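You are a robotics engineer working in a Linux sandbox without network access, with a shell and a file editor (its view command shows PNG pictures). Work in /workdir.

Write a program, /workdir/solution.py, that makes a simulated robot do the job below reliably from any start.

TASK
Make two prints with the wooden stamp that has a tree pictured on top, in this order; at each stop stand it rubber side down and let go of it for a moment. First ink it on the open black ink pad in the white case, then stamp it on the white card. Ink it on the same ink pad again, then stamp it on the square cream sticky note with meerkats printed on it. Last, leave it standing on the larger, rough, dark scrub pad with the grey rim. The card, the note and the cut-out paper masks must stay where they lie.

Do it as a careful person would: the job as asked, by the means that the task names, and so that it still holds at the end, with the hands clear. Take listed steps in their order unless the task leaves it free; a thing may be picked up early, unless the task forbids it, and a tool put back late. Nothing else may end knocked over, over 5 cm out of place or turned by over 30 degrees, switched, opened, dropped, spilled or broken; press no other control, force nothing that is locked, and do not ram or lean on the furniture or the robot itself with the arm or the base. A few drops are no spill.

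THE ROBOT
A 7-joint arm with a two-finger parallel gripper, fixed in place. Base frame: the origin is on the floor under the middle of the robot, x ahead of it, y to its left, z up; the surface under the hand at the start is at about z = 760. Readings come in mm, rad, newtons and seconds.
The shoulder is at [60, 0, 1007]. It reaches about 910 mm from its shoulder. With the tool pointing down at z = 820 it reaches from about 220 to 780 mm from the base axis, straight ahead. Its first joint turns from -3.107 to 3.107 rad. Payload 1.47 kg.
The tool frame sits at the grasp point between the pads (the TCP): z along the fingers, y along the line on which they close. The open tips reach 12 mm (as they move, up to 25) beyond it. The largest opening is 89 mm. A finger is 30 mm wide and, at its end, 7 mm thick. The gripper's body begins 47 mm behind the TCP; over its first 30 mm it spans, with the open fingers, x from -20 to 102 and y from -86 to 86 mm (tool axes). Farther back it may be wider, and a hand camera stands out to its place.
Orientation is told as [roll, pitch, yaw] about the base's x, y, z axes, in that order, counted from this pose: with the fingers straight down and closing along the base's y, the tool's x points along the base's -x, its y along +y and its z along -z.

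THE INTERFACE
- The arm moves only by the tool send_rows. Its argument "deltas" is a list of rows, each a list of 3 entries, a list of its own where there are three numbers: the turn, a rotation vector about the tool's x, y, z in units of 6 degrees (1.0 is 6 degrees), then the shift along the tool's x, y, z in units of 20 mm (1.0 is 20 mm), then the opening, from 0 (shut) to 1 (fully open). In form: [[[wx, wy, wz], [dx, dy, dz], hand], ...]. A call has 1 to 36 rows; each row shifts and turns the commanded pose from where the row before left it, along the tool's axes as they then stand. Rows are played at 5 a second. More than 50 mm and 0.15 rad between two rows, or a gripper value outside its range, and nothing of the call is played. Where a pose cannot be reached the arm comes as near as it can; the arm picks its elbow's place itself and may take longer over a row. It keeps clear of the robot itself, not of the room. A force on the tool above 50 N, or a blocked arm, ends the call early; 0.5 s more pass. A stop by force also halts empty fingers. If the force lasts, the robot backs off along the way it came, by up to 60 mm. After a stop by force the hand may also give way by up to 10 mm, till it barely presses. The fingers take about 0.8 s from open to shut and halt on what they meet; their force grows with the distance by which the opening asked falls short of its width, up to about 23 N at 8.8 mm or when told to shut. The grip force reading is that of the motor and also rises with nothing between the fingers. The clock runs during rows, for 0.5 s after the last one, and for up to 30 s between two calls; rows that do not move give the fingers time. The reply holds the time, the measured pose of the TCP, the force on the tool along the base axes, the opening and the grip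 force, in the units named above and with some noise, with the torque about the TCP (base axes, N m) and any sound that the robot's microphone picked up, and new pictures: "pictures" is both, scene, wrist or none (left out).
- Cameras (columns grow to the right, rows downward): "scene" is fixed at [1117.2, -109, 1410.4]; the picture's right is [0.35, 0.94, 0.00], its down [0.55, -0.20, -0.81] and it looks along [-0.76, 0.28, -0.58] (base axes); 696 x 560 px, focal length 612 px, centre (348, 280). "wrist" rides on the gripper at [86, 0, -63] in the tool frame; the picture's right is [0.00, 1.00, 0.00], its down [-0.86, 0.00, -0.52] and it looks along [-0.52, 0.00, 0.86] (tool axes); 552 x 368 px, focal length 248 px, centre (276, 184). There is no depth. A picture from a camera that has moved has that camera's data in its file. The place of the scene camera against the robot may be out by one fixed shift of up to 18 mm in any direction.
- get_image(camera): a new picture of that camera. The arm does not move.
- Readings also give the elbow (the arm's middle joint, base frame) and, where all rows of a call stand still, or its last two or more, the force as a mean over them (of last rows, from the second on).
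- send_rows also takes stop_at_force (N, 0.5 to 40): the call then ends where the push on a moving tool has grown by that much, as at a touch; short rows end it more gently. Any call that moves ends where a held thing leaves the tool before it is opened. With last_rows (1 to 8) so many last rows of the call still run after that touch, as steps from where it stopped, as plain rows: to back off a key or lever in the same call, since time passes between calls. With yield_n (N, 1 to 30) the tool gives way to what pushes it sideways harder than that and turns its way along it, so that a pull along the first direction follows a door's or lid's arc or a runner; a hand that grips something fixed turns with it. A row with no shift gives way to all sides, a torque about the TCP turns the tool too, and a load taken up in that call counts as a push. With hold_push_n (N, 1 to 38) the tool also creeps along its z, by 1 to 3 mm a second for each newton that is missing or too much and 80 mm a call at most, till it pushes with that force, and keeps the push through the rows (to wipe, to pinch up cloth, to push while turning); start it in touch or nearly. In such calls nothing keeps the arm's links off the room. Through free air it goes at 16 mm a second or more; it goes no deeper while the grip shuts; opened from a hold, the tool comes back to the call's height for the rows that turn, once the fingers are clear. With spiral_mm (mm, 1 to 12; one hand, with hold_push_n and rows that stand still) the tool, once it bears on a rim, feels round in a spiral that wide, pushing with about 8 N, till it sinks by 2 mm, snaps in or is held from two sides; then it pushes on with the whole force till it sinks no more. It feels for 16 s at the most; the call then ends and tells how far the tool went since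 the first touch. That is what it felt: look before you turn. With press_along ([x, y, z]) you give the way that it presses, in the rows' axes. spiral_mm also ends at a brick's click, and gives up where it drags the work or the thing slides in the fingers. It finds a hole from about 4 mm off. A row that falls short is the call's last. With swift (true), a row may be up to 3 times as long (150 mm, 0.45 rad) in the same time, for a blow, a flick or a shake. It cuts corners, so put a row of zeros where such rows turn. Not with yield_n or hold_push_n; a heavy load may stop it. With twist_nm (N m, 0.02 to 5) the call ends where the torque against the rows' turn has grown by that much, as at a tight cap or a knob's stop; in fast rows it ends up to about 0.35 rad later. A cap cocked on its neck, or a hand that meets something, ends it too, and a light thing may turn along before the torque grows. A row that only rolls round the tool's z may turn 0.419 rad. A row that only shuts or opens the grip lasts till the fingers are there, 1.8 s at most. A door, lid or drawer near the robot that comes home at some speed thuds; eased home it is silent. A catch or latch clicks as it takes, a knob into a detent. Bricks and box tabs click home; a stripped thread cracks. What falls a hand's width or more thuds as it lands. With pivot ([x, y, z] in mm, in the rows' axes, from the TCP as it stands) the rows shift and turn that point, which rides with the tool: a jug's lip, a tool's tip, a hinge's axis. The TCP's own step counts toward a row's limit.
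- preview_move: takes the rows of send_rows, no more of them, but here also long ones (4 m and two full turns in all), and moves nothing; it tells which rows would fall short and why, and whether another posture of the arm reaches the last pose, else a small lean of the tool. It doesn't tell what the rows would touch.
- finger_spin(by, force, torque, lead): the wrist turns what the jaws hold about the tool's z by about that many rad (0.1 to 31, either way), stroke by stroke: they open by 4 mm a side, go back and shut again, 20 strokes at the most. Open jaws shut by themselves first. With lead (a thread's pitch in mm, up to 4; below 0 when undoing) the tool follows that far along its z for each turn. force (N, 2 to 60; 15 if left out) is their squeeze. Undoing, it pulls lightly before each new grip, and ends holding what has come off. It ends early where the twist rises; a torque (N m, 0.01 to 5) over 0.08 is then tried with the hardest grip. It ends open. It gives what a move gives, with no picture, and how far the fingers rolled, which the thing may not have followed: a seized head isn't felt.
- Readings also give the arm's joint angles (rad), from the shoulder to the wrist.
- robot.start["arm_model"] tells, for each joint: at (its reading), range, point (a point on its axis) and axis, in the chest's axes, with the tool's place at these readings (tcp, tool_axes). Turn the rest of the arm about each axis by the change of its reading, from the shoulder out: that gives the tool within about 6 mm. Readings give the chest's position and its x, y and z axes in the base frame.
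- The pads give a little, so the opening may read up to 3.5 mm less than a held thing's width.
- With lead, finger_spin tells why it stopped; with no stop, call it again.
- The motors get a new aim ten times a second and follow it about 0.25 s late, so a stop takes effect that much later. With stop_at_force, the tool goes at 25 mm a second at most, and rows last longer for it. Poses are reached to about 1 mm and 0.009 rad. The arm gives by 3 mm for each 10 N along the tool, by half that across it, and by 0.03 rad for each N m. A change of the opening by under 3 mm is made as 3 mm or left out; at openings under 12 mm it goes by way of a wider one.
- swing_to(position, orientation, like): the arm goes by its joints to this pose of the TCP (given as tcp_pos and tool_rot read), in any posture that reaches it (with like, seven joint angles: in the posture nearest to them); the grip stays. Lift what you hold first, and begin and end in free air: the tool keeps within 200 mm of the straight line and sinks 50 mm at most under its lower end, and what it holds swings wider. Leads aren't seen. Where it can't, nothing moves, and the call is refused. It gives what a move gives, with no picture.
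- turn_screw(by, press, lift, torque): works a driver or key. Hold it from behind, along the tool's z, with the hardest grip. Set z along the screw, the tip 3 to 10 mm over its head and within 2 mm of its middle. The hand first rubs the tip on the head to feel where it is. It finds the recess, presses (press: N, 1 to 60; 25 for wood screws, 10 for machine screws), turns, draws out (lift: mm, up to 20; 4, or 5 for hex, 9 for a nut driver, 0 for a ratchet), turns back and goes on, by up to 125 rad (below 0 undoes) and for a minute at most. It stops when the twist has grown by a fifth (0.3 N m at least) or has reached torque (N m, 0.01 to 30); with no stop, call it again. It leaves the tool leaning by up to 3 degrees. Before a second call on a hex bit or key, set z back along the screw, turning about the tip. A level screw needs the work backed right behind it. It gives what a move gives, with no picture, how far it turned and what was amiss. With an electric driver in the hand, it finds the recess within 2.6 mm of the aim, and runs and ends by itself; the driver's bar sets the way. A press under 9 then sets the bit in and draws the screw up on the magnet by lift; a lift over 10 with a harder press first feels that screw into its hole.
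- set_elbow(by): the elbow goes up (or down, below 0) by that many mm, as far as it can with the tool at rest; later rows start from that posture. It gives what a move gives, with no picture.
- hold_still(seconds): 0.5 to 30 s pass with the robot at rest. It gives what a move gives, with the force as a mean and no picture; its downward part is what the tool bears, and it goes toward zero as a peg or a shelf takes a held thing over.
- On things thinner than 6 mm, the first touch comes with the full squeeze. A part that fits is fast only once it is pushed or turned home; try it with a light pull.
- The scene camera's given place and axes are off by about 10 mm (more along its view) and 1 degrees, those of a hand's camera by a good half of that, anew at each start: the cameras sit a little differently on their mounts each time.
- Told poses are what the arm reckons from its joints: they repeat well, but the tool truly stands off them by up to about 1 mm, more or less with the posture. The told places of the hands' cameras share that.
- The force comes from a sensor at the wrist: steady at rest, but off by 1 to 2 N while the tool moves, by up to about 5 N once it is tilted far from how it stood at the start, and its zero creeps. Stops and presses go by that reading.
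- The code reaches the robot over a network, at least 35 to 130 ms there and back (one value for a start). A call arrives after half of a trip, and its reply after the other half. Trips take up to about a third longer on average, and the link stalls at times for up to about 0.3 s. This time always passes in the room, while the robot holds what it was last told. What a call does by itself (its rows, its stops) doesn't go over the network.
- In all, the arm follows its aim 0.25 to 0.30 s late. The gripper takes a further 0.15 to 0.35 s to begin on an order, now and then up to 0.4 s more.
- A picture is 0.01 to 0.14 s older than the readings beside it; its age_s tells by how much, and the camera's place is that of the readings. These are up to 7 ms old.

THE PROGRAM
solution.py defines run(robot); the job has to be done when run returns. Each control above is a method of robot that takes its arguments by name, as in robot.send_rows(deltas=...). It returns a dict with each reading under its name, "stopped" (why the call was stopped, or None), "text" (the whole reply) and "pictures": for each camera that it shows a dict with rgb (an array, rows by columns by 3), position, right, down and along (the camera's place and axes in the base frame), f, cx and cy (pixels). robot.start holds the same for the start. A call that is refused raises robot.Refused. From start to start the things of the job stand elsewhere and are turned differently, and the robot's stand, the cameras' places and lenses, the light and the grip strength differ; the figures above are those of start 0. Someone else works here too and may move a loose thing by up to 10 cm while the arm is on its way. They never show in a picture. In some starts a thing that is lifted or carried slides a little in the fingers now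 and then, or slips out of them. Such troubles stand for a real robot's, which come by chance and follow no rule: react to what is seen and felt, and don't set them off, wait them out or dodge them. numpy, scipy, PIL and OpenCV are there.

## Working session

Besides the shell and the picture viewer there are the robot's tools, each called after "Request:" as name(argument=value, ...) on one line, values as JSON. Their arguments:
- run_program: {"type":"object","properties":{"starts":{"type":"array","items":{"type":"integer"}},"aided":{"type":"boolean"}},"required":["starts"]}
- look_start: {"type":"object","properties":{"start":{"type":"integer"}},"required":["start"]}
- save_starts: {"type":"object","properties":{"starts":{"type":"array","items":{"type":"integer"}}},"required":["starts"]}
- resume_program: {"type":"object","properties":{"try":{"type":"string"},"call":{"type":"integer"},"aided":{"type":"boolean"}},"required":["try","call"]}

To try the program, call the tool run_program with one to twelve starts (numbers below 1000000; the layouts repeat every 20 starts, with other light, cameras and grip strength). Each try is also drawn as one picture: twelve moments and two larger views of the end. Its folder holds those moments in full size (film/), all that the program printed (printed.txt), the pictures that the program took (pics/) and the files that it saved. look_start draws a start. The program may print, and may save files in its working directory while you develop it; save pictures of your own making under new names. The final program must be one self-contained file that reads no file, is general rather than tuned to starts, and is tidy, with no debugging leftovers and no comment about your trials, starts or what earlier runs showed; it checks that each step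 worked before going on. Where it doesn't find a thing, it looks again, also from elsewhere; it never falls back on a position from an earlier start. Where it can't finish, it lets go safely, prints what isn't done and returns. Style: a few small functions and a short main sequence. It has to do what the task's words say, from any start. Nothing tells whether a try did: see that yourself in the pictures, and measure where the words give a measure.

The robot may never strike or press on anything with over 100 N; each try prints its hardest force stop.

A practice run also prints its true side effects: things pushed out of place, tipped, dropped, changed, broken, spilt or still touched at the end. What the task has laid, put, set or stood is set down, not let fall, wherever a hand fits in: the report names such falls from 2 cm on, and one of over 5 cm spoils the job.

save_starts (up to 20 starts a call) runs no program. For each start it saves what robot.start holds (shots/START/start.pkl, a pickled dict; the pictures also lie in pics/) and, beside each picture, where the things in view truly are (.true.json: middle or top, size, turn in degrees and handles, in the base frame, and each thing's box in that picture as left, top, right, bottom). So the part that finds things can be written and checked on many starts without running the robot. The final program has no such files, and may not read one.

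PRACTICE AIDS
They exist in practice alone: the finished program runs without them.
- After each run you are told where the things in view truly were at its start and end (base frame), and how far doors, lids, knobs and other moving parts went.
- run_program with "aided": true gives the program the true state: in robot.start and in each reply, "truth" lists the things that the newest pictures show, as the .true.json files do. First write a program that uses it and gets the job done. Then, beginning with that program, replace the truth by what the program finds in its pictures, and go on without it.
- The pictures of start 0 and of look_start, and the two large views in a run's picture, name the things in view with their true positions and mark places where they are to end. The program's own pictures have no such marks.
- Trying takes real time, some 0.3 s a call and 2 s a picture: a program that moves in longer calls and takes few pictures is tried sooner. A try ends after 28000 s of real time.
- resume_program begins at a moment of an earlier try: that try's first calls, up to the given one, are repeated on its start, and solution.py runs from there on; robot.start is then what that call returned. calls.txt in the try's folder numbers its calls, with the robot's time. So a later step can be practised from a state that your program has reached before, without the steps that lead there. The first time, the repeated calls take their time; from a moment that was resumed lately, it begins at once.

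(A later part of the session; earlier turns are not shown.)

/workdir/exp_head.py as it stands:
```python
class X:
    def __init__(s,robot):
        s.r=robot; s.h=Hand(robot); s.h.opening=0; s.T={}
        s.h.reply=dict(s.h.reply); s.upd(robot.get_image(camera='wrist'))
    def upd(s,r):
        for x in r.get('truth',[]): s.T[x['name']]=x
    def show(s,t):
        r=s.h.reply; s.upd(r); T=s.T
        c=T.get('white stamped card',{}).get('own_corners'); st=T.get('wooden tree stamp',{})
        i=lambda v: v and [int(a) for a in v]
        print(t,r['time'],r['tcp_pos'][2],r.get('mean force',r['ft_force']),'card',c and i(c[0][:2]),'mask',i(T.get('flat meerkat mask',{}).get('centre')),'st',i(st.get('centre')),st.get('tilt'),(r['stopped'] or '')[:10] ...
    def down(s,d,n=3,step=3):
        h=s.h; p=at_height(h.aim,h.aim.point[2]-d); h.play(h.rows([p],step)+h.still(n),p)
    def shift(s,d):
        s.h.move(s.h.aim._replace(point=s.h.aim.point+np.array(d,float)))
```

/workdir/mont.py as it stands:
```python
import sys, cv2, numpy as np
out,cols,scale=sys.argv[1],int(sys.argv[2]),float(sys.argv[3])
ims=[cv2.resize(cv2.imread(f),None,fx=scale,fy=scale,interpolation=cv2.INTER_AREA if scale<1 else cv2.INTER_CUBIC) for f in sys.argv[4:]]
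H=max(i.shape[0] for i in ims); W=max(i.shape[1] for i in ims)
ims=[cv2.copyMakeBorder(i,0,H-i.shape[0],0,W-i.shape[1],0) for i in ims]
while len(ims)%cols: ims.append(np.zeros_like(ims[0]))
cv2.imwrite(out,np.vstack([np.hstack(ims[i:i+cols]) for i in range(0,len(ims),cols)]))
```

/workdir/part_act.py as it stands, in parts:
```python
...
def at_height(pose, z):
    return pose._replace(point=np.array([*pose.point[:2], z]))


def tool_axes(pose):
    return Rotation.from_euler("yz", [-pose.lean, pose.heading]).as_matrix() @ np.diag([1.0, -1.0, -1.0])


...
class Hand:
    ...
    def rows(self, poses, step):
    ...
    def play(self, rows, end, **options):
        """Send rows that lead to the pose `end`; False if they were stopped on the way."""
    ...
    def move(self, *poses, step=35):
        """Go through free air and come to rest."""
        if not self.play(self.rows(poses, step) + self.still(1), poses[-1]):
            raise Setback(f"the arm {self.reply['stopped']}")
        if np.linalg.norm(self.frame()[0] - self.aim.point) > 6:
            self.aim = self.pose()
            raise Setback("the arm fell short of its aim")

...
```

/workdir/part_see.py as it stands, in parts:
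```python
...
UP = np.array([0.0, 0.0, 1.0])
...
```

Request:
resume_program(try="runs/004_start0", call=46, aided=true)

```text
start 0: the program ran to its end; ended at 92 s after 20 calls; force stops 0; side effects: tree stamp is still touched; picture: runs/007_start0/film.png
truly, at the start (base frame, mm): wooden tree stamp middle [372.0, -71.0, 772.0], turned -95.0 degrees; black ink pad middle [693.0, 288.0, 777.0], turned -84.0 degrees; white stamped card middle [559.0, 505.0, 763.0], its own corners [[508.0, 569.0, 763.0], [508.0, 442.0, 763.0], [610.0, 442.0, 763.0], [610.0, 569.0, 763.0]], 100% lying open; stamped sticky note middle [538.0, 357.0, 765.0], its own corners [[500.0, 395.0, 763.0], [501.0, 319.0, 763.0], [576.0, 319.0, 768.0], [575.0, 395.0, 768.0]], 100% lying open; stamp scrub pad middle [279.0, 553.0, 767.0], turned -94.0 degrees; cream card middle [515.0, -10.0, 760.0], its own corners [[475.0, 40.0, 760.0], [481.0, -64.0, 760.0], [555.0, -61.0, 760.0], [549.0, 44.0, 760.0]], 100% lying open; curled spare mask middle [510.0, 255.0, 764.0], its own corners [[495.0, 289.0, 763.0], [496.0, 221.0, 763.0], [534.0, 243.0, 767.0], [537.0, 254.0, 767.0]], 100% lying open; curled spare mask middle [581.0, 281.0, 764.0], its own corners [[574.0, 318.0, 764.0], [558.0, 253.0, 764.0], [603.0, 264.0, 766.0], [608.0, 274.0, 766.0]], 100% lying open; lid of the red ink pad middle [647.0, 0.0, 777.0], turned to -0.0 degrees (shut 0.0, open 170.0); red ink pad middle [650.0, 0.0, 767.0], turned -90.0 degrees; blue card middle [510.0, -150.0, 760.0], its own corners [[477.0, -95.0, 760.0], [469.0, -200.0, 760.0], [543.0, -205.0, 760.0], [551.0, -100.0, 760.0]], 100% lying open; ink pad lid middle [693.0, 288.0, 767.0], turned -84.0 degrees; lid of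 the blue ink pad middle [647.0, -150.0, 777.0], turned to -0.0 degrees (shut 0.0, open 170.0); blue ink pad middle [650.0, -150.0, 767.0], turned -90.0 degrees; grid paper pad middle [617.0, 429.0, 761.0], turned -90.0 degrees; flat meerkat mask middle [524.0, 469.0, 764.0], its own corners [[510.0, 503.0, 764.0], [510.0, 435.0, 763.0], [549.0, 457.0, 764.0], [551.0, 468.0, 764.0]], 100% lying open
truly, at the end (base frame, mm): wooden tree stamp middle [557.0, 453.0, 820.0], turned -2.0 degrees; black ink pad middle [693.0, 288.0, 777.0], turned -84.0 degrees; white stamped card middle [559.0, 506.0, 763.0], its own corners [[508.0, 569.0, 763.0], [508.0, 442.0, 763.0], [610.0, 442.0, 763.0], [609.0, 569.0, 763.0]], 100% lying open; stamped sticky note middle [538.0, 357.0, 765.0], its own corners [[500.0, 395.0, 763.0], [501.0, 319.0, 763.0], [576.0, 319.0, 768.0], [575.0, 395.0, 768.0]], 100% lying open; stamp scrub pad middle [279.0, 553.0, 767.0], turned -94.0 degrees; flat meerkat mask middle [523.0, 469.0, 764.0], its own corners [[509.0, 503.0, 764.0], [509.0, 435.0, 763.0], [548.0, 457.0, 764.0], [551.0, 468.0, 764.0]], 100% lying open; grid paper pad middle [617.0, 429.0, 761.0], turned -90.0 degrees; meerkat stamp middle [692.0, 544.0, 783.0], turned -87.0 degrees; large acrylic block middle [699.0, 539.0, 771.0], turned -86.0 degrees; curled spare mask middle [581.0, 281.0, 764.0], its own corners [[574.0, 318.0, 764.0], [559.0, 253.0, 764.0], [603.0, 264.0, 766.0], [608.0, 274.0, 766.0]], 100% lying open; curled spare mask middle [510.0, 255.0, 764.0], its own corners [[495.0, 289.0, 763.0], [496.0, 221.0, 763.0], [534.0, 243.0, 767.0], [537.0, 254.0, 767.0]], 100% lying open; ink pad lid middle [693.0, 288.0, 767.0], turned -84.0 degrees; grass cling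 stamp middle [876.0, 390.0, 762.0], turned -84.0 degrees; star cling stamp middle [876.0, 315.0, 762.0], turned -100.0 degrees
truly, parts that move: lid of the red ink pad turns from 0 (shut) to 170 (open) degrees: -0 at the start, -0 to -0 on the way, -0 at the end; lid of the blue ink pad turns from 0 (shut) to 170 (open) degrees: -0 at the start, -0 to -0 on the way, -0 at the end
open 69.5 797.4 [0.21, -0.25, 0.33] card [508, 569] mask [524, 469, 764] st [560, 508, 776] 0 
shut 72.9 840.3 [0.07, -0.01, -0.1] card [508, 569] mask [524, 469, 764] st [560, 508, 776] 0 
over 73.9 824.5 [-0.1, -0.3, -0.1] card [508, 569] mask [524, 469, 764] st [560, 508, 776] 0 
True
touch 76.1 815.4 [-0.3, -0.3, 0.5] card [508, 569] mask [524, 469, 764] st [560, 508, 775] 0 stopped in
press 77.5 815.4 [-0.11, -0.18, 1.85] card [508, 569] mask [524, 469, 764] st [560, 508, 775] 0 
press 78.9 815.3 [-0.56, -0.53, 3.68] card [508, 569] mask [524, 469, 764] st [560, 508, 775] 0 
press 80.3 815.3 [-1.1, -1.11, 4.96] card [508, 569] mask [524, 469, 764] st [560, 508, 775] 0 
press 81.7 815.3 [-1.63, -1.66, 6.22] card [508, 569] mask [524, 469, 764] st [560, 508, 775] 0 
press 83.0 815.3 [-2.16, -2.2, 7.44] card [508, 569] mask [524, 469, 764] st [560, 508, 775] 0 
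up 86.2 844.5 [-0.16, -0.37, -0.07] card [508, 569] mask [524, 469, 764] st [560, 508, 776] 0 
end 92.4 839.3 [0.1, -0.3, 0.0] card [508, 569] mask [523, 469, 764] st [557, 453, 820] 0
```

```bash
cd /workdir; python3 mont.py v/a.png 3 0.8 $(ls runs/007_start0/pics/*wrist.png | tail -2) $(ls runs/005_start0/film/* | tail -1)
```

```text
(no output)
```

View /workdir/v/a.png

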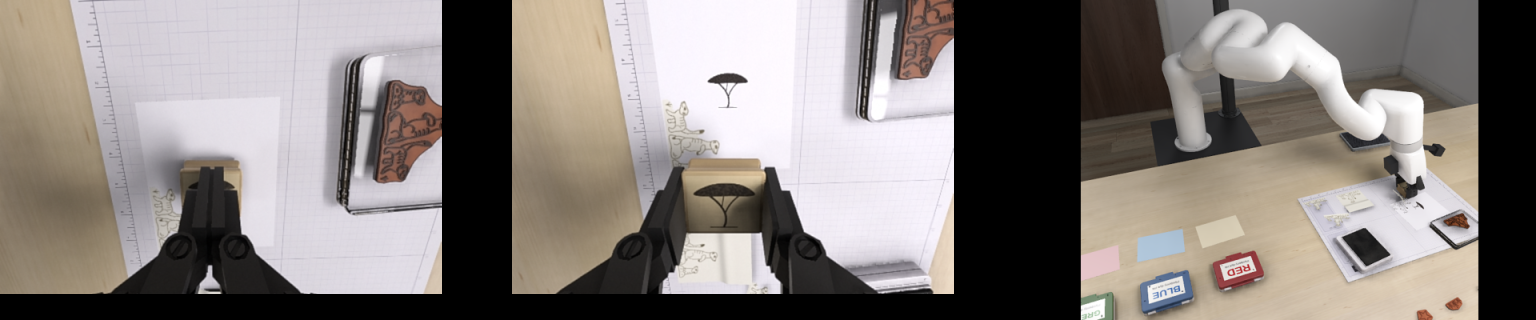

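```bash
cd /workdir; cat part_see.py part_act.py exp_head.py > solution.py; cat >> solution.py <<'EOF'
def run(robot):
    x=X(robot); h=x.h
    for step,f in ((0.6,0.5),(0.6,0.5),(1.0,0.5),(1.0,0.5),(2.0,0.5),(1.0,1.0),(0.4,0.5)):
        h.move(at_height(h.aim,800),step=5)
        p=at_height(h.aim,790); rows=h.rows([p],step)
        up=[[[0,0,0],(2.5*UP@tool_axes(h.aim)/20).tolist(),0]]
        h.play(rows[:35]+up,p,stop_at_force=f,last_rows=1); x.show((step,f)); 
    print(h.reply['stopped'])
EOF
```

```text
(no output)
```

Request:
resume_program(try="runs/004_start0", call=46, aided=true)

```text
start 0: the program crashed; ended at 70 s after 4 calls; force stops 0; side effects: tree stamp is still touched; picture: runs/008_start0/film.png
truly, at the start (base frame, mm): wooden tree stamp middle [372.0, -71.0, 772.0], turned -95.0 degrees; black ink pad middle [693.0, 288.0, 777.0], turned -84.0 degrees; white stamped card middle [559.0, 505.0, 763.0], its own corners [[508.0, 569.0, 763.0], [508.0, 442.0, 763.0], [610.0, 442.0, 763.0], [610.0, 569.0, 763.0]], 100% lying open; stamped sticky note middle [538.0, 357.0, 765.0], its own corners [[500.0, 395.0, 763.0], [501.0, 319.0, 763.0], [576.0, 319.0, 768.0], [575.0, 395.0, 768.0]], 100% lying open; stamp scrub pad middle [279.0, 553.0, 767.0], turned -94.0 degrees; cream card middle [515.0, -10.0, 760.0], its own corners [[475.0, 40.0, 760.0], [481.0, -64.0, 760.0], [555.0, -61.0, 760.0], [549.0, 44.0, 760.0]], 100% lying open; curled spare mask middle [510.0, 255.0, 764.0], its own corners [[495.0, 289.0, 763.0], [496.0, 221.0, 763.0], [534.0, 243.0, 767.0], [537.0, 254.0, 767.0]], 100% lying open; curled spare mask middle [581.0, 281.0, 764.0], its own corners [[574.0, 318.0, 764.0], [558.0, 253.0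, 764.0], [603.0, 264.0, 766.0], [608.0, 274.0, 766.0]], 100% lying open; lid of the red ink pad middle [647.0, 0.0, 777.0], turned to -0.0 degrees (shut 0.0, open 170.0); red ink pad middle [650.0, 0.0, 767.0], turned -90.0 degrees; blue card middle [510.0, -150.0, 760.0], its own corners [[477.0, -95.0, 760.0], [469.0, -200.0, 760.0], [543.0, -205.0, 760.0], [551.0, -100.0, 760.0]], 100% lying open; ink pad lid middle [693.0, 288.0, 767.0], turned -84.0 degrees; lid of the blue ink pad middle [647.0, -150.0, 777.0], turned to -0.0 degrees (shut 0.0, open 170.0); blue ink pad middle [650.0, -150.0, 767.0], turned -90.0 degrees; grid paper pad middle [617.0, 429.0, 761.0], turned -90.0 degrees; flat meerkat mask middle [524.0, 469.0, 764.0], its own corners [[510.0, 503.0, 764.0], [510.0, 435.0, 763.0], [549.0, 457.0, 764.0], [551.0, 468.0, 764.0]], 100% lying open
truly, at the end (base frame, mm): wooden tree stamp middle [559.0, 508.0, 792.0], turned -2.0 degrees; black ink pad middle [693.0, 288.0, 777.0], turned -84.0 degrees; white stamped card middle [559.0, 505.0, 763.0], its own corners [[508.0, 569.0, 763.0], [508.0, 442.0, 763.0], [610.0, 442.0, 763.0], [610.0, 569.0, 763.0]], 100% lying open; stamped sticky note middle [538.0, 357.0, 765.0], its own corners [[500.0, 395.0, 763.0], [501.0, 319.0, 763.0], [576.0, 319.0, 768.0], [575.0, 395.0, 768.0]], 100% lying open; stamp scrub pad middle [279.0, 553.0, 767.0], turned -94.0 degrees; flat meerkat mask middle [524.0, 469.0, 764.0], its own corners [[510.0, 503.0, 764.0], [510.0, 435.0, 763.0], [549.0, 457.0, 764.0], [551.0, 468.0, 764.0]], 100% lying open; grid paper pad middle [617.0, 429.0, 761.0], turned -90.0 degrees; meerkat stamp middle [692.0, 544.0, 783.0], turned -87.0 degrees; large acrylic block middle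 [698.0, 539.0, 771.0], turned -86.0 degrees; curled spare mask middle [581.0, 281.0, 764.0], its own corners [[574.0, 318.0, 764.0], [559.0, 253.0, 764.0], [603.0, 264.0, 766.0], [608.0, 274.0, 766.0]], 100% lying open; ink pad lid middle [693.0, 288.0, 767.0], turned -84.0 degrees; curled spare mask middle [510.0, 255.0, 764.0], its own corners [[495.0, 289.0, 763.0], [496.0, 221.0, 763.0], [534.0, 243.0, 767.0], [537.0, 254.0, 767.0]], 100% lying open; grass cling stamp middle [876.0, 390.0, 762.0], turned -84.0 degrees; star cling stamp middle [876.0, 315.0, 762.0], turned -100.0 degrees
truly, parts that move: lid of the red ink pad turns from 0 (shut) to 170 (open) degrees: -0 at the start, -0 to -0 on the way, -0 at the end; lid of the blue ink pad turns from 0 (shut) to 170 (open) degrees: -0 at the start, -0 to -0 on the way, -0 at the end
(0.6, 0.5) 69.0 802.1 [-0.3, 0.0, 0.2] card [508, 569] mask [524, 469, 764] st [560, 508, 782] 0 
Traceback (most recent call last):
  File "solution.py", line 611, in run
    h.move(at_height(h.aim,800),step=5)
    ~~~~~~^^^^^^^^^^^^^^^^^^^^^^^^^^^^^
  File "solution.py", line 313, in move
    raise Setback("the arm fell short of its aim")
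<run_path>.Setback: the arm fell short of its aim
```

```bash
cd /workdir && ls && cat part_see.py
```

```text
exp_head.py
kin.py
lib0.py
mont.py
part_act.py
part_dev.py
part_see.py
pics
rd.py
runs
shots
show.py
solution.py
start0
t_scene.py
tl.py
trk.py
v
"""Ink the tree stamp, print it on the white card and on the sticky note, and park it on the scrub pad.

Lengths are in mm and angles in rad, in the base frame unless said otherwise.
"""
from collections import namedtuple

import cv2
import numpy as np
from scipy.optimize import least_squares
from scipy.spatial.transform import Rotation

TABLE = 760.0
SHOULDER = np.array([60.0, 0.0, 0.0])
UP = np.array([0.0, 0.0, 1.0])
FINGERS_DOWN = np.diag([-1.0, 1.0, -1.0])
FULL_OPENING = 88.8

# The layers of a view: log brightness, two log colour ratios, and whether a pixel shows the room.
LIGHT, YELLOW, RED, SEEN = range(4)

# A thing is known by its top face: its size and height, the step in one layer across its edge,
# and the ranges of LIGHT, YELLOW and RED on it.
Thing = namedtuple("Thing", "name size top layer step colour")
STAMP = Thing("tree stamp", (40, 36), TABLE + 25, LIGHT, None, ((-1.0, 1), (0.12, 0.8), (-0.05, 0.35)))
INK = Thing("ink pad", (67, 88), TABLE + 26, LIGHT, -0.6, ((-5, -0.9), (-0.3, 0.3), (-0.2, 0.2)))
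CARD = Thing("white card", (127, 102), TABLE + 3, LIGHT, 0.025, ((-0.45, 1), (-0.18, 0.1), (-0.08, 0.08)))
NOTE = Thing("sticky note", (76, 76), TABLE + 4, YELLOW, 0.04, ((-0.55, 1), (-0.06, 0.18), (-0.08, 0.1)))
SCRUB = Thing("scrub pad", (139, 94), TABLE + 14, LIGHT, -0.35, ((-2.0, -0.55), (-0.4, 0.08), (-0.2, 0.15)))

# The tree on the stamp, in mm from the middle of its top: the crown, then strokes with their widths.
CROWN = [(-15.2, 6.6), (-13.5, 8.6), (-10, 10.7), (-5, 12.2), (0, 12.6), (5, 12.2), (10, 10.7), (13.5, 8.6),
         (15.2, 6.6), (14, 5.6), (-14, 5.6)]
STROKES = [([(-0.1, -12.5), (0.7, -9.5), (0.9, -7), (0.4, -4)], 1.1),
           ([(0.4, -4), (-1.2, -0.5), (-3.6, 2.4), (-6.8, 5.6)], 0.9),
           ([(0.4, -4), (2.2, -0.3), (4.3, 2.7), (7, 5.6)], 0.7),
           ([(-1.1, 0), (-0.3, 5.6)], 0.45),
           ([(-7.4, -12.7), (7.2, -12.7)], 0.45)]

# Edges of an open fingertip's outline as the hand camera sees it, and a point within it (tool frame).
FINGER_EDGES = np.array([[(16, 47, 12), (16, 51, 12)], [(12, 44.4, 11.2), (-11, 44.4, 11.2)],
                         [(-14.5, 44.4, 8), (-14.5, 44.4, -8)], [(16, 52, 10), (16, 52, -3)]])
FINGER_MIDDLE = np.array([4, 44.4, 0])

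Spot = namedtuple("Spot", "point yaw score")


# ---------------------------------------------------------------- seeing

def turned(yaw):
    return Rotation.from_rotvec(yaw * UP).as_matrix()


class View:
    """One picture, with the camera's geometry; `shift` corrects the camera's place along its own axes."""

    def __init__(self, picture, shift=(0, 0, 0)):
        axes = np.array([picture[k] for k in ("right", "down", "along")])
        lens = np.array([[picture["f"], 0, picture["cx"] - 0.5], [0, picture["f"], picture["cy"] - 0.5], [0, 0, 1]])
        self.focal, self.axes, self.matrix = picture["f"], axes, lens @ axes
        self.origin = np.array(picture["position"]) + np.array(shift) @ axes
        red, green, blue = cv2.split(np.log(np.asarray(picture["rgb"], np.float32) + 8))
        light = (red + green + blue) / 3
        light -= float(np.percentile(light, 85))
        self.layers = cv2.merge([light, (red + green) / 2 - blue, red - green, np.ones_like(light)])

    def project(self, points):
        rays = (points - self.origin) @ self.matrix.T
        return rays[..., :2] / rays[..., 2:]

    def sample(self, layer, points):
        """Values of a picture-sized array at a 2-D array of points in the room."""
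        return cv2.remap(layer, self.project(points).astype(np.float32), None, cv2.INTER_LINEAR,
                         borderMode=cv2.BORDER_REPLICATE)

    def hide(self, points):
        """Mark what lies behind the hull of these points as unseen."""
        hull = cv2.convexHull(self.project(np.asarray(points, float)).astype(np.int32))
        self.layers[..., SEEN] *= cv2.fillConvexPoly(np.ones(self.layers.shape[:2], np.uint8), hull, 0)

    def pixel_size(self, point):
        return abs((point - self.origin) @ self.axes[2]) / self.focal

    def from_above(self, layers, centre, yaw, half, cell):
        """The level plane through `centre`, redrawn on a square grid that is turned by `yaw`."""
        steps = turned(yaw)[:, :2] * cell
        corner = centre - steps @ [half, half] - self.origin
        return cv2.warpPerspective(layers, self.matrix @ np.column_stack([steps, corner]), (2 * half + 1,) * 2,
                                   flags=cv2.INTER_LINEAR | cv2.WARP_INVERSE_MAP)


def tree_drawing(cell, blur):
    """The flat part of the stamp's top, 1 on wood and 0 on the tree, and the place of each of its cells."""
    fine = 10
    canvas = np.ones((601, 601), np.float32)
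    pixels = lambda points: np.round(np.array(points) * fine + 300).astype(np.int32)
    cv2.fillPoly(canvas, [pixels(CROWN)], 0)
    for points, width in STROKES:
        cv2.polylines(canvas, [pixels(points)], False, 0, max(1, int(width * fine) - 1))
    canvas = cv2.GaussianBlur(canvas, (0, 0), blur * fine)
    x, y = np.meshgrid(*(np.arange(-(half // cell), half // cell + 1) * cell for half in (17.5, 15.5)))
    return canvas[pixels(y), pixels(x)], np.dstack([x, y, np.zeros_like(x)])


def colour_share(thing, patch, cell):
    """For each place, the share of the thing's visible face that has the right colour."""
    low, high = np.array(thing.colour, float).T
    seen = (patch[..., SEEN] > 0.98).astype(np.float32)
    right = seen * (cv2.inRange(patch[..., :SEEN], low, high) > 0)
    box = tuple(int(0.9 * side / cell) | 1 for side in thing.size)
    return cv2.blur(right, box) / (cv2.blur(seen, box) + 0.01)


def outline_scores(thing, patch, cell, least_seen):
    """For each place, how well the four edges of the thing's face show around it (1 at best)."""
    value, seen = patch[..., thing.layer], patch[..., SEEN] > 0.98
    band, steps, shares = int(round(3 / cell + 0.01)), [], []
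    for axis, across, length in ((1, *thing.size), (0, *thing.size[::-1])):
        both = (np.roll(seen, -band, axis) & np.roll(seen, band, axis)).astype(np.float32)
        step = np.tanh((np.roll(value, -band, axis) - np.roll(value, band, axis)) / thing.step) * both
        box = (1, int(0.9 * length / cell) | 1)[::2 * axis - 1]
        step, both, half = cv2.blur(step, box), cv2.blur(both, box), int(round(across / 2 / cell))
        steps += [np.roll(step, half, axis), -np.roll(step, -half, axis)]
        shares += [np.roll(both, half, axis), np.roll(both, -half, axis)]
    steps, shares = np.array(steps), np.array(shares)
    mean = steps.sum(0) / np.maximum(shares.sum(0), 4 * least_seen)
    worst = ((steps + 0.05) / (shares + 0.05)).min(0)
    return mean * (0.7 + 0.3 * worst)


def tree_scores(patch, tree):
    """For each place, the correlation with the tree; faint or half hidden matches count less."""
    light, box = np.exp(patch[..., LIGHT]), tree.shape[::-1]
    padded = cv2.copyMakeBorder(light, *np.repeat(tree.shape, 2) // 2, cv2.BORDER_REPLICATE)
    spread = np.sqrt(np.maximum(cv2.blur(light ** 2, box) / cv2.blur(light, box) ** 2 - 1, 0))
    whole = cv2.blur(patch[..., SEEN], box) > 0.97
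    return cv2.matchTemplate(padded, tree, cv2.TM_CCOEFF_NORMED) * np.minimum(spread / 0.15, 1) * whole


def best_match(view, thing, centre, radius, cell, yaws, least_seen):
    """The best place and turn for the thing within `radius` of `centre`, at the height of `centre`."""
    half = int((radius + max(thing.size) / 2 + 8) / cell)
    layers = cv2.GaussianBlur(view.layers, (0, 0), max(0.3, 0.6 * cell / view.pixel_size(centre)))
    x, y = np.meshgrid(*[np.arange(-half, half + 1) * cell] * 2)
    tree = tree_drawing(cell, 0.8 * cell)[0]
    best = Spot(centre, 0.0, 0.0)
    for yaw in yaws:
        patch = view.from_above(layers, centre, yaw, half, cell)
        scores = tree_scores(patch, tree) if thing is STAMP else outline_scores(thing, patch, cell, least_seen)
        scores *= np.minimum(colour_share(thing, patch, cell) / (0.6 if thing is STAMP else 0.9), 1)
        at = np.unravel_index(np.argmax(scores * (x ** 2 + y ** 2 <= radius ** 2)), scores.shape)
        if scores[at] > best.score:
            best = Spot(centre + turned(yaw) @ [x[at], y[at], 0], yaw, float(scores[at]))
    return best


def detect(view, thing, centre, radius, least_seen=0.7):
    """Search coarsely in every turn, then finely around the best match."""
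    yaws = np.arange(0, 360, 12) if thing is STAMP else np.arange(0, 90 if thing is NOTE else 180, 5)
    coarse = best_match(view, thing, centre, radius, 2.0 if thing is STAMP else 3.0, np.radians(yaws), least_seen)
    return best_match(view, thing, coarse.point, 5, 1.0, coarse.yaw + np.radians(np.arange(-6, 7)), least_seen)


def fit_stamp(view, guess):
    """Refine the place, height and turn of the stamp's top on a close picture."""
    pixel, sight = view.pixel_size(guess.point), guess.point - view.origin
    tree, grid = tree_drawing(0.35, 0.7 * pixel)
    light, probes = np.exp(view.layers[..., LIGHT]), np.diag([0.2, 0.2, 1, 0.01])

    def detail(image, blur):
        image = cv2.GaussianBlur(image, (0, 0), blur / 0.35) - cv2.GaussianBlur(image, (0, 0), 3 * blur / 0.35)
        return (image - image.mean()).ravel() / (np.linalg.norm(image - image.mean()) + 1e-6)

    def spot(change, score=0.0):
        return Spot(guess.point + [*change[:2], 0] + change[2] * sight / sight[2], guess.yaw + change[3], score)

    def misfit(change, blur, wanted):
        point, yaw, _ = spot(change)
        return detail(view.sample(light, point + grid @ turned(yaw).T), blur) - wanted

    def slopes(change, *args):
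        return np.array([(misfit(change + d, *args) - misfit(change - d, *args)) / (2 * d.sum()) for d in probes]).T

    change = np.zeros(4)
    for blur in (2.5, 1.2, 0.6):
        fit = least_squares(misfit, change, slopes, x_scale=probes.diagonal(), max_nfev=20, args=(blur, detail(tree, blur)))
        change = fit.x
    return spot(change, 1 - fit.cost)


def camera_shift(pictures, tcp, tool):
    """How far the hand camera sits off its told place, from the outline of the open fingers.

    The pictures show different backgrounds; `tcp` and `tool` go with the first of them.
    """
    view = View(dict(pictures[0], rgb=np.max([p["rgb"] for p in pictures], axis=0)))
    light = cv2.GaussianBlur(np.exp(view.layers[..., LIGHT]), (0, 0), 0.8)
    inner, outer = [], []
    for side in ([1, 1, 1], [1, -1, 1]):
        middle = tcp + tool @ (FINGER_MIDDLE * side)
        for a, b in tcp + (FINGER_EDGES * side) @ tool.T:
            inward = np.cross(b - a, a - view.origin)
            inward *= 0.6 * np.sign(inward @ (middle - a)) / np.linalg.norm(inward)
            inner.append(np.linspace(a, b, 10) + inward)
            outer.append(np.linspace(a, b, 10) - inward)
    shift = np.zeros(3)
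    for span, count in ((15, 31), (1.5, 13)):
        shifts = shift + np.array(np.meshgrid(*[np.linspace(-span, span, count)] * 3)).reshape(3, -1).T
        dark, bright = (view.sample(light, np.vstack(points) - (shifts @ view.axes)[:, None]) for points in (inner, outer))
        scores = (bright - dark).mean(1)
        shift = shifts[np.argmax(scores)]
    return shift, scores.max()
```

```bash
cd /workdir && cat part_act.py && cat part_dev.py
```

```text
# ---------------------------------------------------------------- moving

# The hand points down; its camera side faces `heading`, and the fingers lean that way by `lean`.
Pose = namedtuple("Pose", "point heading lean")


class Setback(Exception):
    """A step did not work and may be tried again."""


def wrapped(angle):
    return (angle + np.pi) % (2 * np.pi) - np.pi


def polar(point):
    """Distance and bearing from the shoulder."""
    x, y, _ = point - SHOULDER
    return np.hypot(x, y), np.arctan2(y, x)


def ahead(heading):
    return turned(heading)[:, 0]


def gap(a, b):
    return np.linalg.norm((a - b)[:2])


def at_height(pose, z):
    return pose._replace(point=np.array([*pose.point[:2], z]))


def tool_axes(pose):
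    return Rotation.from_euler("yz", [-pose.lean, pose.heading]).as_matrix() @ np.diag([1.0, -1.0, -1.0])


def path(start, end, step):
    """Poses from `start` to `end`, round the shoulder, in steps that fit one row each."""
    ends = []
    for pose in (start, end):
        reach, bearing = polar(pose.point)
        ends.append(np.array([reach, bearing, pose.point[2], wrapped(pose.heading - bearing), pose.lean]))
    out, swing, rise, twist, lean = ends[1] - ends[0]
    length = np.linalg.norm([out, swing * max(ends[0][0], ends[1][0]), rise])
    count = int(max(length, np.hypot(swing + twist, lean) * 300) / step) + 1
    return [Pose(SHOULDER + reach * ahead(bearing) + z * UP, bearing + twist, lean)
            for reach, bearing, z, twist, lean in np.linspace(*ends, count + 1)[1:]]


class Hand:
    """The arm, its gripper and its camera."""

    def __init__(self, robot):
        self.robot, self.reply = robot, robot.start
        self.opening, self.shift, self.aim = FULL_OPENING, np.zeros(3), self.pose()

    def frame(self):
        return np.array(self.reply["tcp_pos"]), Rotation.from_euler("xyz", self.reply["tool_rot"]).as_matrix() @ FINGERS_DOWN

    def pose(self):
        tcp, tool = self.frame()
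        return Pose(tcp, np.arctan2(tool[0, 1], -tool[1, 1]), np.arcsin(tool[2, 0]))

    def holding(self):
        return self.opening == 0 and self.reply["gripper_width"] > 30

    def rows(self, poses, step):
        rows, last = [], self.aim
        for goal in poses:
            for pose in path(last, goal, step):
                axes = tool_axes(last)
                turn = Rotation.from_matrix(axes.T @ tool_axes(pose)).as_rotvec(degrees=True)
                rows.append([(turn / 6).tolist(), ((pose.point - last.point) @ axes / 20).tolist(), self.opening / FULL_OPENING])
                last = pose
        return rows

    def still(self, count):
        return [[[0, 0, 0], [0, 0, 0], self.opening / FULL_OPENING]] * count

    def can_reach(self, *poses):
        """Whether the arm could follow these poses from where it is."""
        return "would fall short" not in self.robot.preview_move(deltas=self.rows(poses, 200))["text"]

    def play(self, rows, end, **options):
        """Send rows that lead to the pose `end`; False if they were stopped on the way."""
        for first in range(0, len(rows), 36):
            self.reply = self.robot.send_rows(deltas=rows[first:first + 36], **options)
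            if self.reply["stopped"]:
                self.aim = self.pose()
                return False
        self.aim = end
        return True

    def move(self, *poses, step=35):
        """Go through free air and come to rest."""
        if not self.play(self.rows(poses, step) + self.still(1), poses[-1]):
            raise Setback(f"the arm {self.reply['stopped']}")
        if np.linalg.norm(self.frame()[0] - self.aim.point) > 6:
            self.aim = self.pose()
            raise Setback("the arm fell short of its aim")

    def feel(self, pose, step):
        """Go slowly toward the pose; True if something was touched first."""
        return not self.play(self.rows([pose], step), pose, stop_at_force=TOUCH)

    def rise(self, z):
        if self.aim.point[2] < z - 1:
            self.move(at_height(self.aim, z), step=15)

    def grip(self, opening):
        if opening != self.opening:
            self.opening = opening
            self.play(self.still(3), self.aim)

    def swing(self, pose):
        """Go to a pose by the joints, into the plain posture with the elbow up."""
        angles = Rotation.from_matrix(tool_axes(pose) @ FINGERS_DOWN).as_euler("xyz")
        self.reply = self.robot.swing_to(position=pose.point.tolist(), orientation=angles.tolist(),
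                                         like=[float(polar(pose.point)[1]), 0, 0, 2, 0, 1, 0])
        self.aim = self.pose() if self.reply["stopped"] else pose

    def picture(self, camera):
        return self.robot.get_image(camera=camera)["pictures"][camera]

    def view(self):
        """What the hand camera sees past the fingers."""
        view, (tcp, tool) = View(self.picture("wrist"), self.shift), self.frame()
        half = self.reply["gripper_width"] / 2
        tip = 15 + 13 * np.sqrt(max(0, 1 - half / 44.4))
        finger = np.array([(x, half + y, z) for x in (-18, 19) for y, z in ((-1, tip), (11, tip), (-1, -35), (32, -35))])
        for side in (1, -1):
            view.hide(tcp + (finger * [1, side, 1]) @ tool.T)
        return view


# ---------------------------------------------------------------- finding things

def stamp_corners(stamp):
    box = np.array([(x, y, z) for x in (-23, 23) for y in (-21, 21) for z in (-27, 1)])
    return stamp.point + box @ turned(stamp.yaw).T


def see_stamp(view, near, radius):
    """The upright tree stamp on a close picture, or None."""
    rough = detect(view, STAMP, near, radius)
    stamp = fit_stamp(view, rough) if rough.score > 0.5 else rough
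    return stamp if stamp.score > 0.8 and abs(stamp.point[2] - near[2]) < 45 else None


def see(view, thing, near, radius, least_seen=0.7):
    """The thing on a picture of the hand camera, or None."""
    if thing is STAMP:
        return see_stamp(view, near, radius)
    spot = detect(view, thing, near, radius, least_seen)
    return spot if spot.score > 0.62 else None


def viewpoint(point, height):
    reach, bearing = polar(point)
    return Pose(SHOULDER + np.clip(reach - 30, 280, 735) * ahead(bearing) + (point[2] + height) * UP, bearing, LEAN)


class Finder:
    """Finds things, and remembers where each was last seen."""

    def __init__(self, hand):
        self.hand, self.last = hand, {}
        scene = View(hand.robot.start["pictures"]["scene"])
        for thing in (STAMP, INK, CARD, NOTE, SCRUB):
            self.last.update({thing: point for point in self.spotted(scene, thing, SHOULDER, 850, 0.7)})

    @staticmethod
    def spotted(view, thing, centre, radius, least_score):
        spot = detect(view, thing, np.array([*centre[:2], thing.top]), radius)
        return [spot.point] if spot.score > least_score else []

    def look_from(self, pose):
        self.hand.rise(min(pose.point[2], TABLE + 110))
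        self.hand.move(pose)
        return self.hand.view()

    def guesses(self, thing):
        """Places worth a close look: the last one, what the fixed camera sees, what a sweep of the table shows."""
        if thing in self.last:
            yield self.last[thing]
        yield from self.spotted(View(self.hand.picture("scene")), thing, SHOULDER, 850, 0.7)
        middle = polar(np.mean(list(self.last.values()) or [self.hand.aim.point], axis=0))[1]
        for swing in (0, 0.7, -0.7, 1.4, -1.4):
            bearing = float(np.clip(middle + swing, -2.8, 2.8))
            for reach in (600, 330):
                view = self.look_from(Pose(SHOULDER + reach * ahead(bearing) + (TABLE + 270) * UP, bearing, 0.44))
                yield from self.spotted(view, thing, self.hand.aim.point + 50 * ahead(bearing), 380, 0.55)
                yield from self.spotted(View(self.hand.picture("scene")), thing, SHOULDER, 850, 0.8) if swing == 0.7 else []

    def find(self, thing):
        """Where the thing is now, from a close look straight at it."""
        for point in self.guesses(thing):
            for _ in range(3):
                spot = see(self.look_from(viewpoint(point, 150)), thing, point, 130, 0.55)
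                if spot is None:
                    break
                centred, point = gap(spot.point, point) < 45, spot.point
                if centred:
                    self.last[thing] = point
                    return spot
        raise Setback(f"the {thing.name} is not to be seen")


# ---------------------------------------------------------------- the job

LEAN = np.radians(15)
TOUCH = 3.0
CLEAR_OPENING = 58.0
CARRY_HEIGHT = TABLE + 42


def grip_pose(foot, heading, lean):
    """The hand round a stamp that stands at `foot`, with the lowest corner of the fingers 7 mm up."""
    height = 7 + 23 * np.cos(lean) + 15 * np.sin(lean)
    return Pose(foot + height * UP - (height - 18) * np.tan(lean) * ahead(heading), heading, lean)


def square_headings(spot):
    """The four headings along the spot's edges, the most outward one first."""
    bearing = polar(spot.point)[1]
    headings = [spot.yaw + k * np.pi / 2 for k in range(4)]
    return sorted((h for h in headings if abs(wrapped(h - bearing)) < 2.8), key=lambda h: abs(wrapped(h - bearing)))


def nearest_square(yaw, heading):
    return heading + wrapped(4 * (yaw - heading)) / 4


def approach(goal, heading, lean):
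    """Poses with the stamp in hand: short of the goal so that it is in view, over it, and on it."""
    down = grip_pose(goal.point, heading, lean)
    over = at_height(down, down.point[2] + CARRY_HEIGHT - goal.point[2])
    return over._replace(point=over.point - 55 * ahead(heading)), over, down


def place_heading(hand, goal, lean, *before):
    for heading in square_headings(goal)[:1] + [polar(goal.point)[1]] + square_headings(goal)[1:]:
        short, over, down = approach(goal, heading, lean)
        spare = down._replace(point=down.point + 8 * ahead(polar(goal.point)[1]) - 4 * UP)
        if hand.can_reach(*before, short, over, spare):
            return heading
    return None


def plan_grip(hand, stamp, goal):
    """A grip on the stamp with which the arm also reaches the goal."""
    for lean in (LEAN, np.radians(24), np.radians(32), 0.0):
        for heading in square_headings(stamp):
            grip = grip_pose(stamp.point - 25 * UP, heading, lean)
            way = (at_height(grip, grip.point[2] + 40), grip, at_height(grip, grip.point[2] + 20))
            if hand.can_reach(*way) and place_heading(hand, goal, lean, *way) is not None:
                return grip
    raise Setback("the arm cannot reach both the stamp and its goal")


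def pick_up(hand, stamp, grip):
    """Check the stamp's place from just above, take it and lift it. Returns its top in the tool frame."""
    hand.grip(CLEAR_OPENING)
    for _ in range(4):
        hand.move(at_height(grip, grip.point[2] + 36))
        last, stamp = stamp, see_stamp(hand.view(), stamp.point, 110)
        if stamp is None:
            raise Setback("the stamp is no longer under the hand")
        grip = grip_pose(stamp.point - 25 * UP, nearest_square(stamp.yaw, grip.heading), grip.lean)
        if gap(stamp.point, last.point) < 6:
            break
    hand.move(at_height(grip, grip.point[2] + 26))
    if hand.feel(grip, 8):
        raise Setback("the fingers met something beside the stamp")
    hand.grip(0)
    if not 32 < hand.reply["gripper_width"] < 44:
        raise Setback("the fingers did not close on the stamp's sides")
    hand.rise(grip.point[2] + CARRY_HEIGHT - (stamp.point[2] - 25))
    return (stamp.point - grip.point) @ tool_axes(grip), stamp.yaw - grip.heading


def stamp_in_hand(hand, view, held):
    """Where the held stamp is; it may have slid since it was taken."""
    if not hand.holding():
        raise Setback("the stamp slipped out of the fingers")
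    tcp, tool = hand.frame()
    expected = Spot(tcp + tool @ held[0], hand.aim.heading + held[1], 1.0)
    seen = fit_stamp(view, expected)
    return seen if seen.score > 0.7 and np.linalg.norm(seen.point - expected.point) < 20 else expected


def carry(hand, finder, thing, goal, held):
    """Bring the stamp over the thing, checking from close by that it is still there. Returns the pose to set it down."""
    lean = hand.aim.lean
    for _ in range(4):
        heading = place_heading(hand, goal, lean)
        if heading is None:
            raise Setback(f"the {thing.name} is out of reach")
        short, over, down = approach(goal, heading, lean)
        hand.move(short, step=25)
        view = hand.view()
        stamp = stamp_in_hand(hand, view, held)
        view.hide(stamp_corners(stamp))
        seen = see(view, thing, goal.point, 6, 0.35)
        if seen is not None:
            return down._replace(point=goal.point + hand.frame()[0] - (stamp.point - 25 * UP))
        goal = finder.find(thing)
        hand.move(at_height(hand.aim, short.point[2]))
    raise Setback(f"the {thing.name} does not stay in place")


def set_down(hand, down):
    """Lower the stamp till it touches, press it briefly, let go and draw the hand up."""
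    hand.move(at_height(down, hand.aim.point[2]), at_height(down, down.point[2] + 9), step=15)
    touched = hand.feel(at_height(down, down.point[2] - 8), 3)
    if not (touched and hand.holding()):
        raise Setback("the stamp did not come to stand on its goal")
    rest = hand.aim
    pressed = at_height(rest, rest.point[2] - 2)
    hand.play(hand.rows([pressed], 1) + hand.still(3), pressed)
    hand.play(hand.rows([rest], 1), rest)
    hand.grip(CLEAR_OPENING)
    hand.play(hand.still(5), hand.aim)
    hand.rise(rest.point[2] + 36)


def stands_on(finder, thing, goal):
    """Whether the stamp is seen standing upright near the middle of the thing."""
    finder.last[STAMP] = goal.point + 25 * UP
    view = finder.look_from(viewpoint(goal.point, 150))
    stamp = see_stamp(view, finder.last[STAMP], 60)
    if stamp is None:
        return False
    view.hide(stamp_corners(stamp))
    spot = see(view, thing, goal.point, 110, 0.45)
    return spot is not None and gap(stamp.point, spot.point) < min(thing.size) / 2 - 15


def visit(hand, finder, thing):
    """One stop: the stamp ends standing on the thing, with the hand well above it."""
    hand.grip(FULL_OPENING)
    goal = finder.find(thing)
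    stamp = finder.find(STAMP)
    held = pick_up(hand, stamp, plan_grip(hand, stamp, goal))
    down = carry(hand, finder, thing, goal, held)
    set_down(hand, down)
    hand.grip(FULL_OPENING)
    if not stands_on(finder, thing, goal._replace(point=finder.last[thing])):
        raise Setback(f"the stamp is not seen standing on the {thing.name}")


def get_ready(hand, finder):
    """Turn the camera outward over the table and calibrate it."""
    start = hand.robot.start["pictures"]["wrist"]
    point = finder.last.get(INK, hand.aim.point * [1, 1, 0] + TABLE * UP)
    hand.swing(at_height(viewpoint(point, 0), TABLE + 200))
    hand.shift, _ = camera_shift([hand.picture("wrist"), start], *hand.frame())


def run(robot):
    hand = Hand(robot)
    finder = Finder(hand)
    get_ready(hand, finder)
    for thing in (INK, CARD, INK, NOTE, SCRUB):
        for _ in range(5):
            try:
                visit(hand, finder, thing)
                break
            except Setback as trouble:
                print(thing.name, trouble)
                if hand.holding():
                    return
                if hand.opening == 0:
                    finder.last[STAMP] = np.array([*hand.aim.point[:2], STAMP.top])
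                hand.grip(CLEAR_OPENING)
                hand.rise(TABLE + 110)
        else:
            return
    print("done")


import pickle as _pk, traceback as _tb, time as _tm
_L = []
class _R:
    def __init__(s, r): s._r = r; s.start = r.start; s.Refused = r.Refused; s.n = 0
    def __getattr__(s, name):
        f = getattr(s._r, name)
        def g(**k):
            try: o = f(**k)
            except s._r.Refused as e:
                _L.append(('refused', s.n, name, str(e))); raise
            s.n += 1
            _L.append(('call', s.n, name, k, {a: b for a, b in o.items() if a not in ('pictures',)}))
            return o
        return g
def _wrap(name):
    f = globals()[name]
    def g(*a, **k):
        o = f(*a, **k)
        _L.append(('fn', name, [x.name if isinstance(x, Thing) else tuple(x) if isinstance(x, tuple) else x for x in a if isinstance(x, (tuple, np.ndarray, int, float))], tuple(o) if isinstance(o, tuple) and not any(isinstance(x, tuple) for x in o) else repr(o)))
        return o
    globals()[name] = g
for _n in ('detect', 'fit_stamp', 'camera_shift', 'plan_grip', 'carry', 'stands_on'):
    if _n in globals(): _wrap(_n)
_play = Hand.play
def _p(self, *a, **k):
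    o = _play(self, *a, **k); _L.append(('aim', tuple(self.aim), tuple(self.pose()))); return o
Hand.play = _p
_run = run
def run(robot):
    _L.clear(); _L.append(('start', {a: b for a, b in robot.start.items() if a != 'pictures'}))
    try: _run(_R(robot))
    finally: _pk.dump(_L, open('log.pkl', 'wb'))
```

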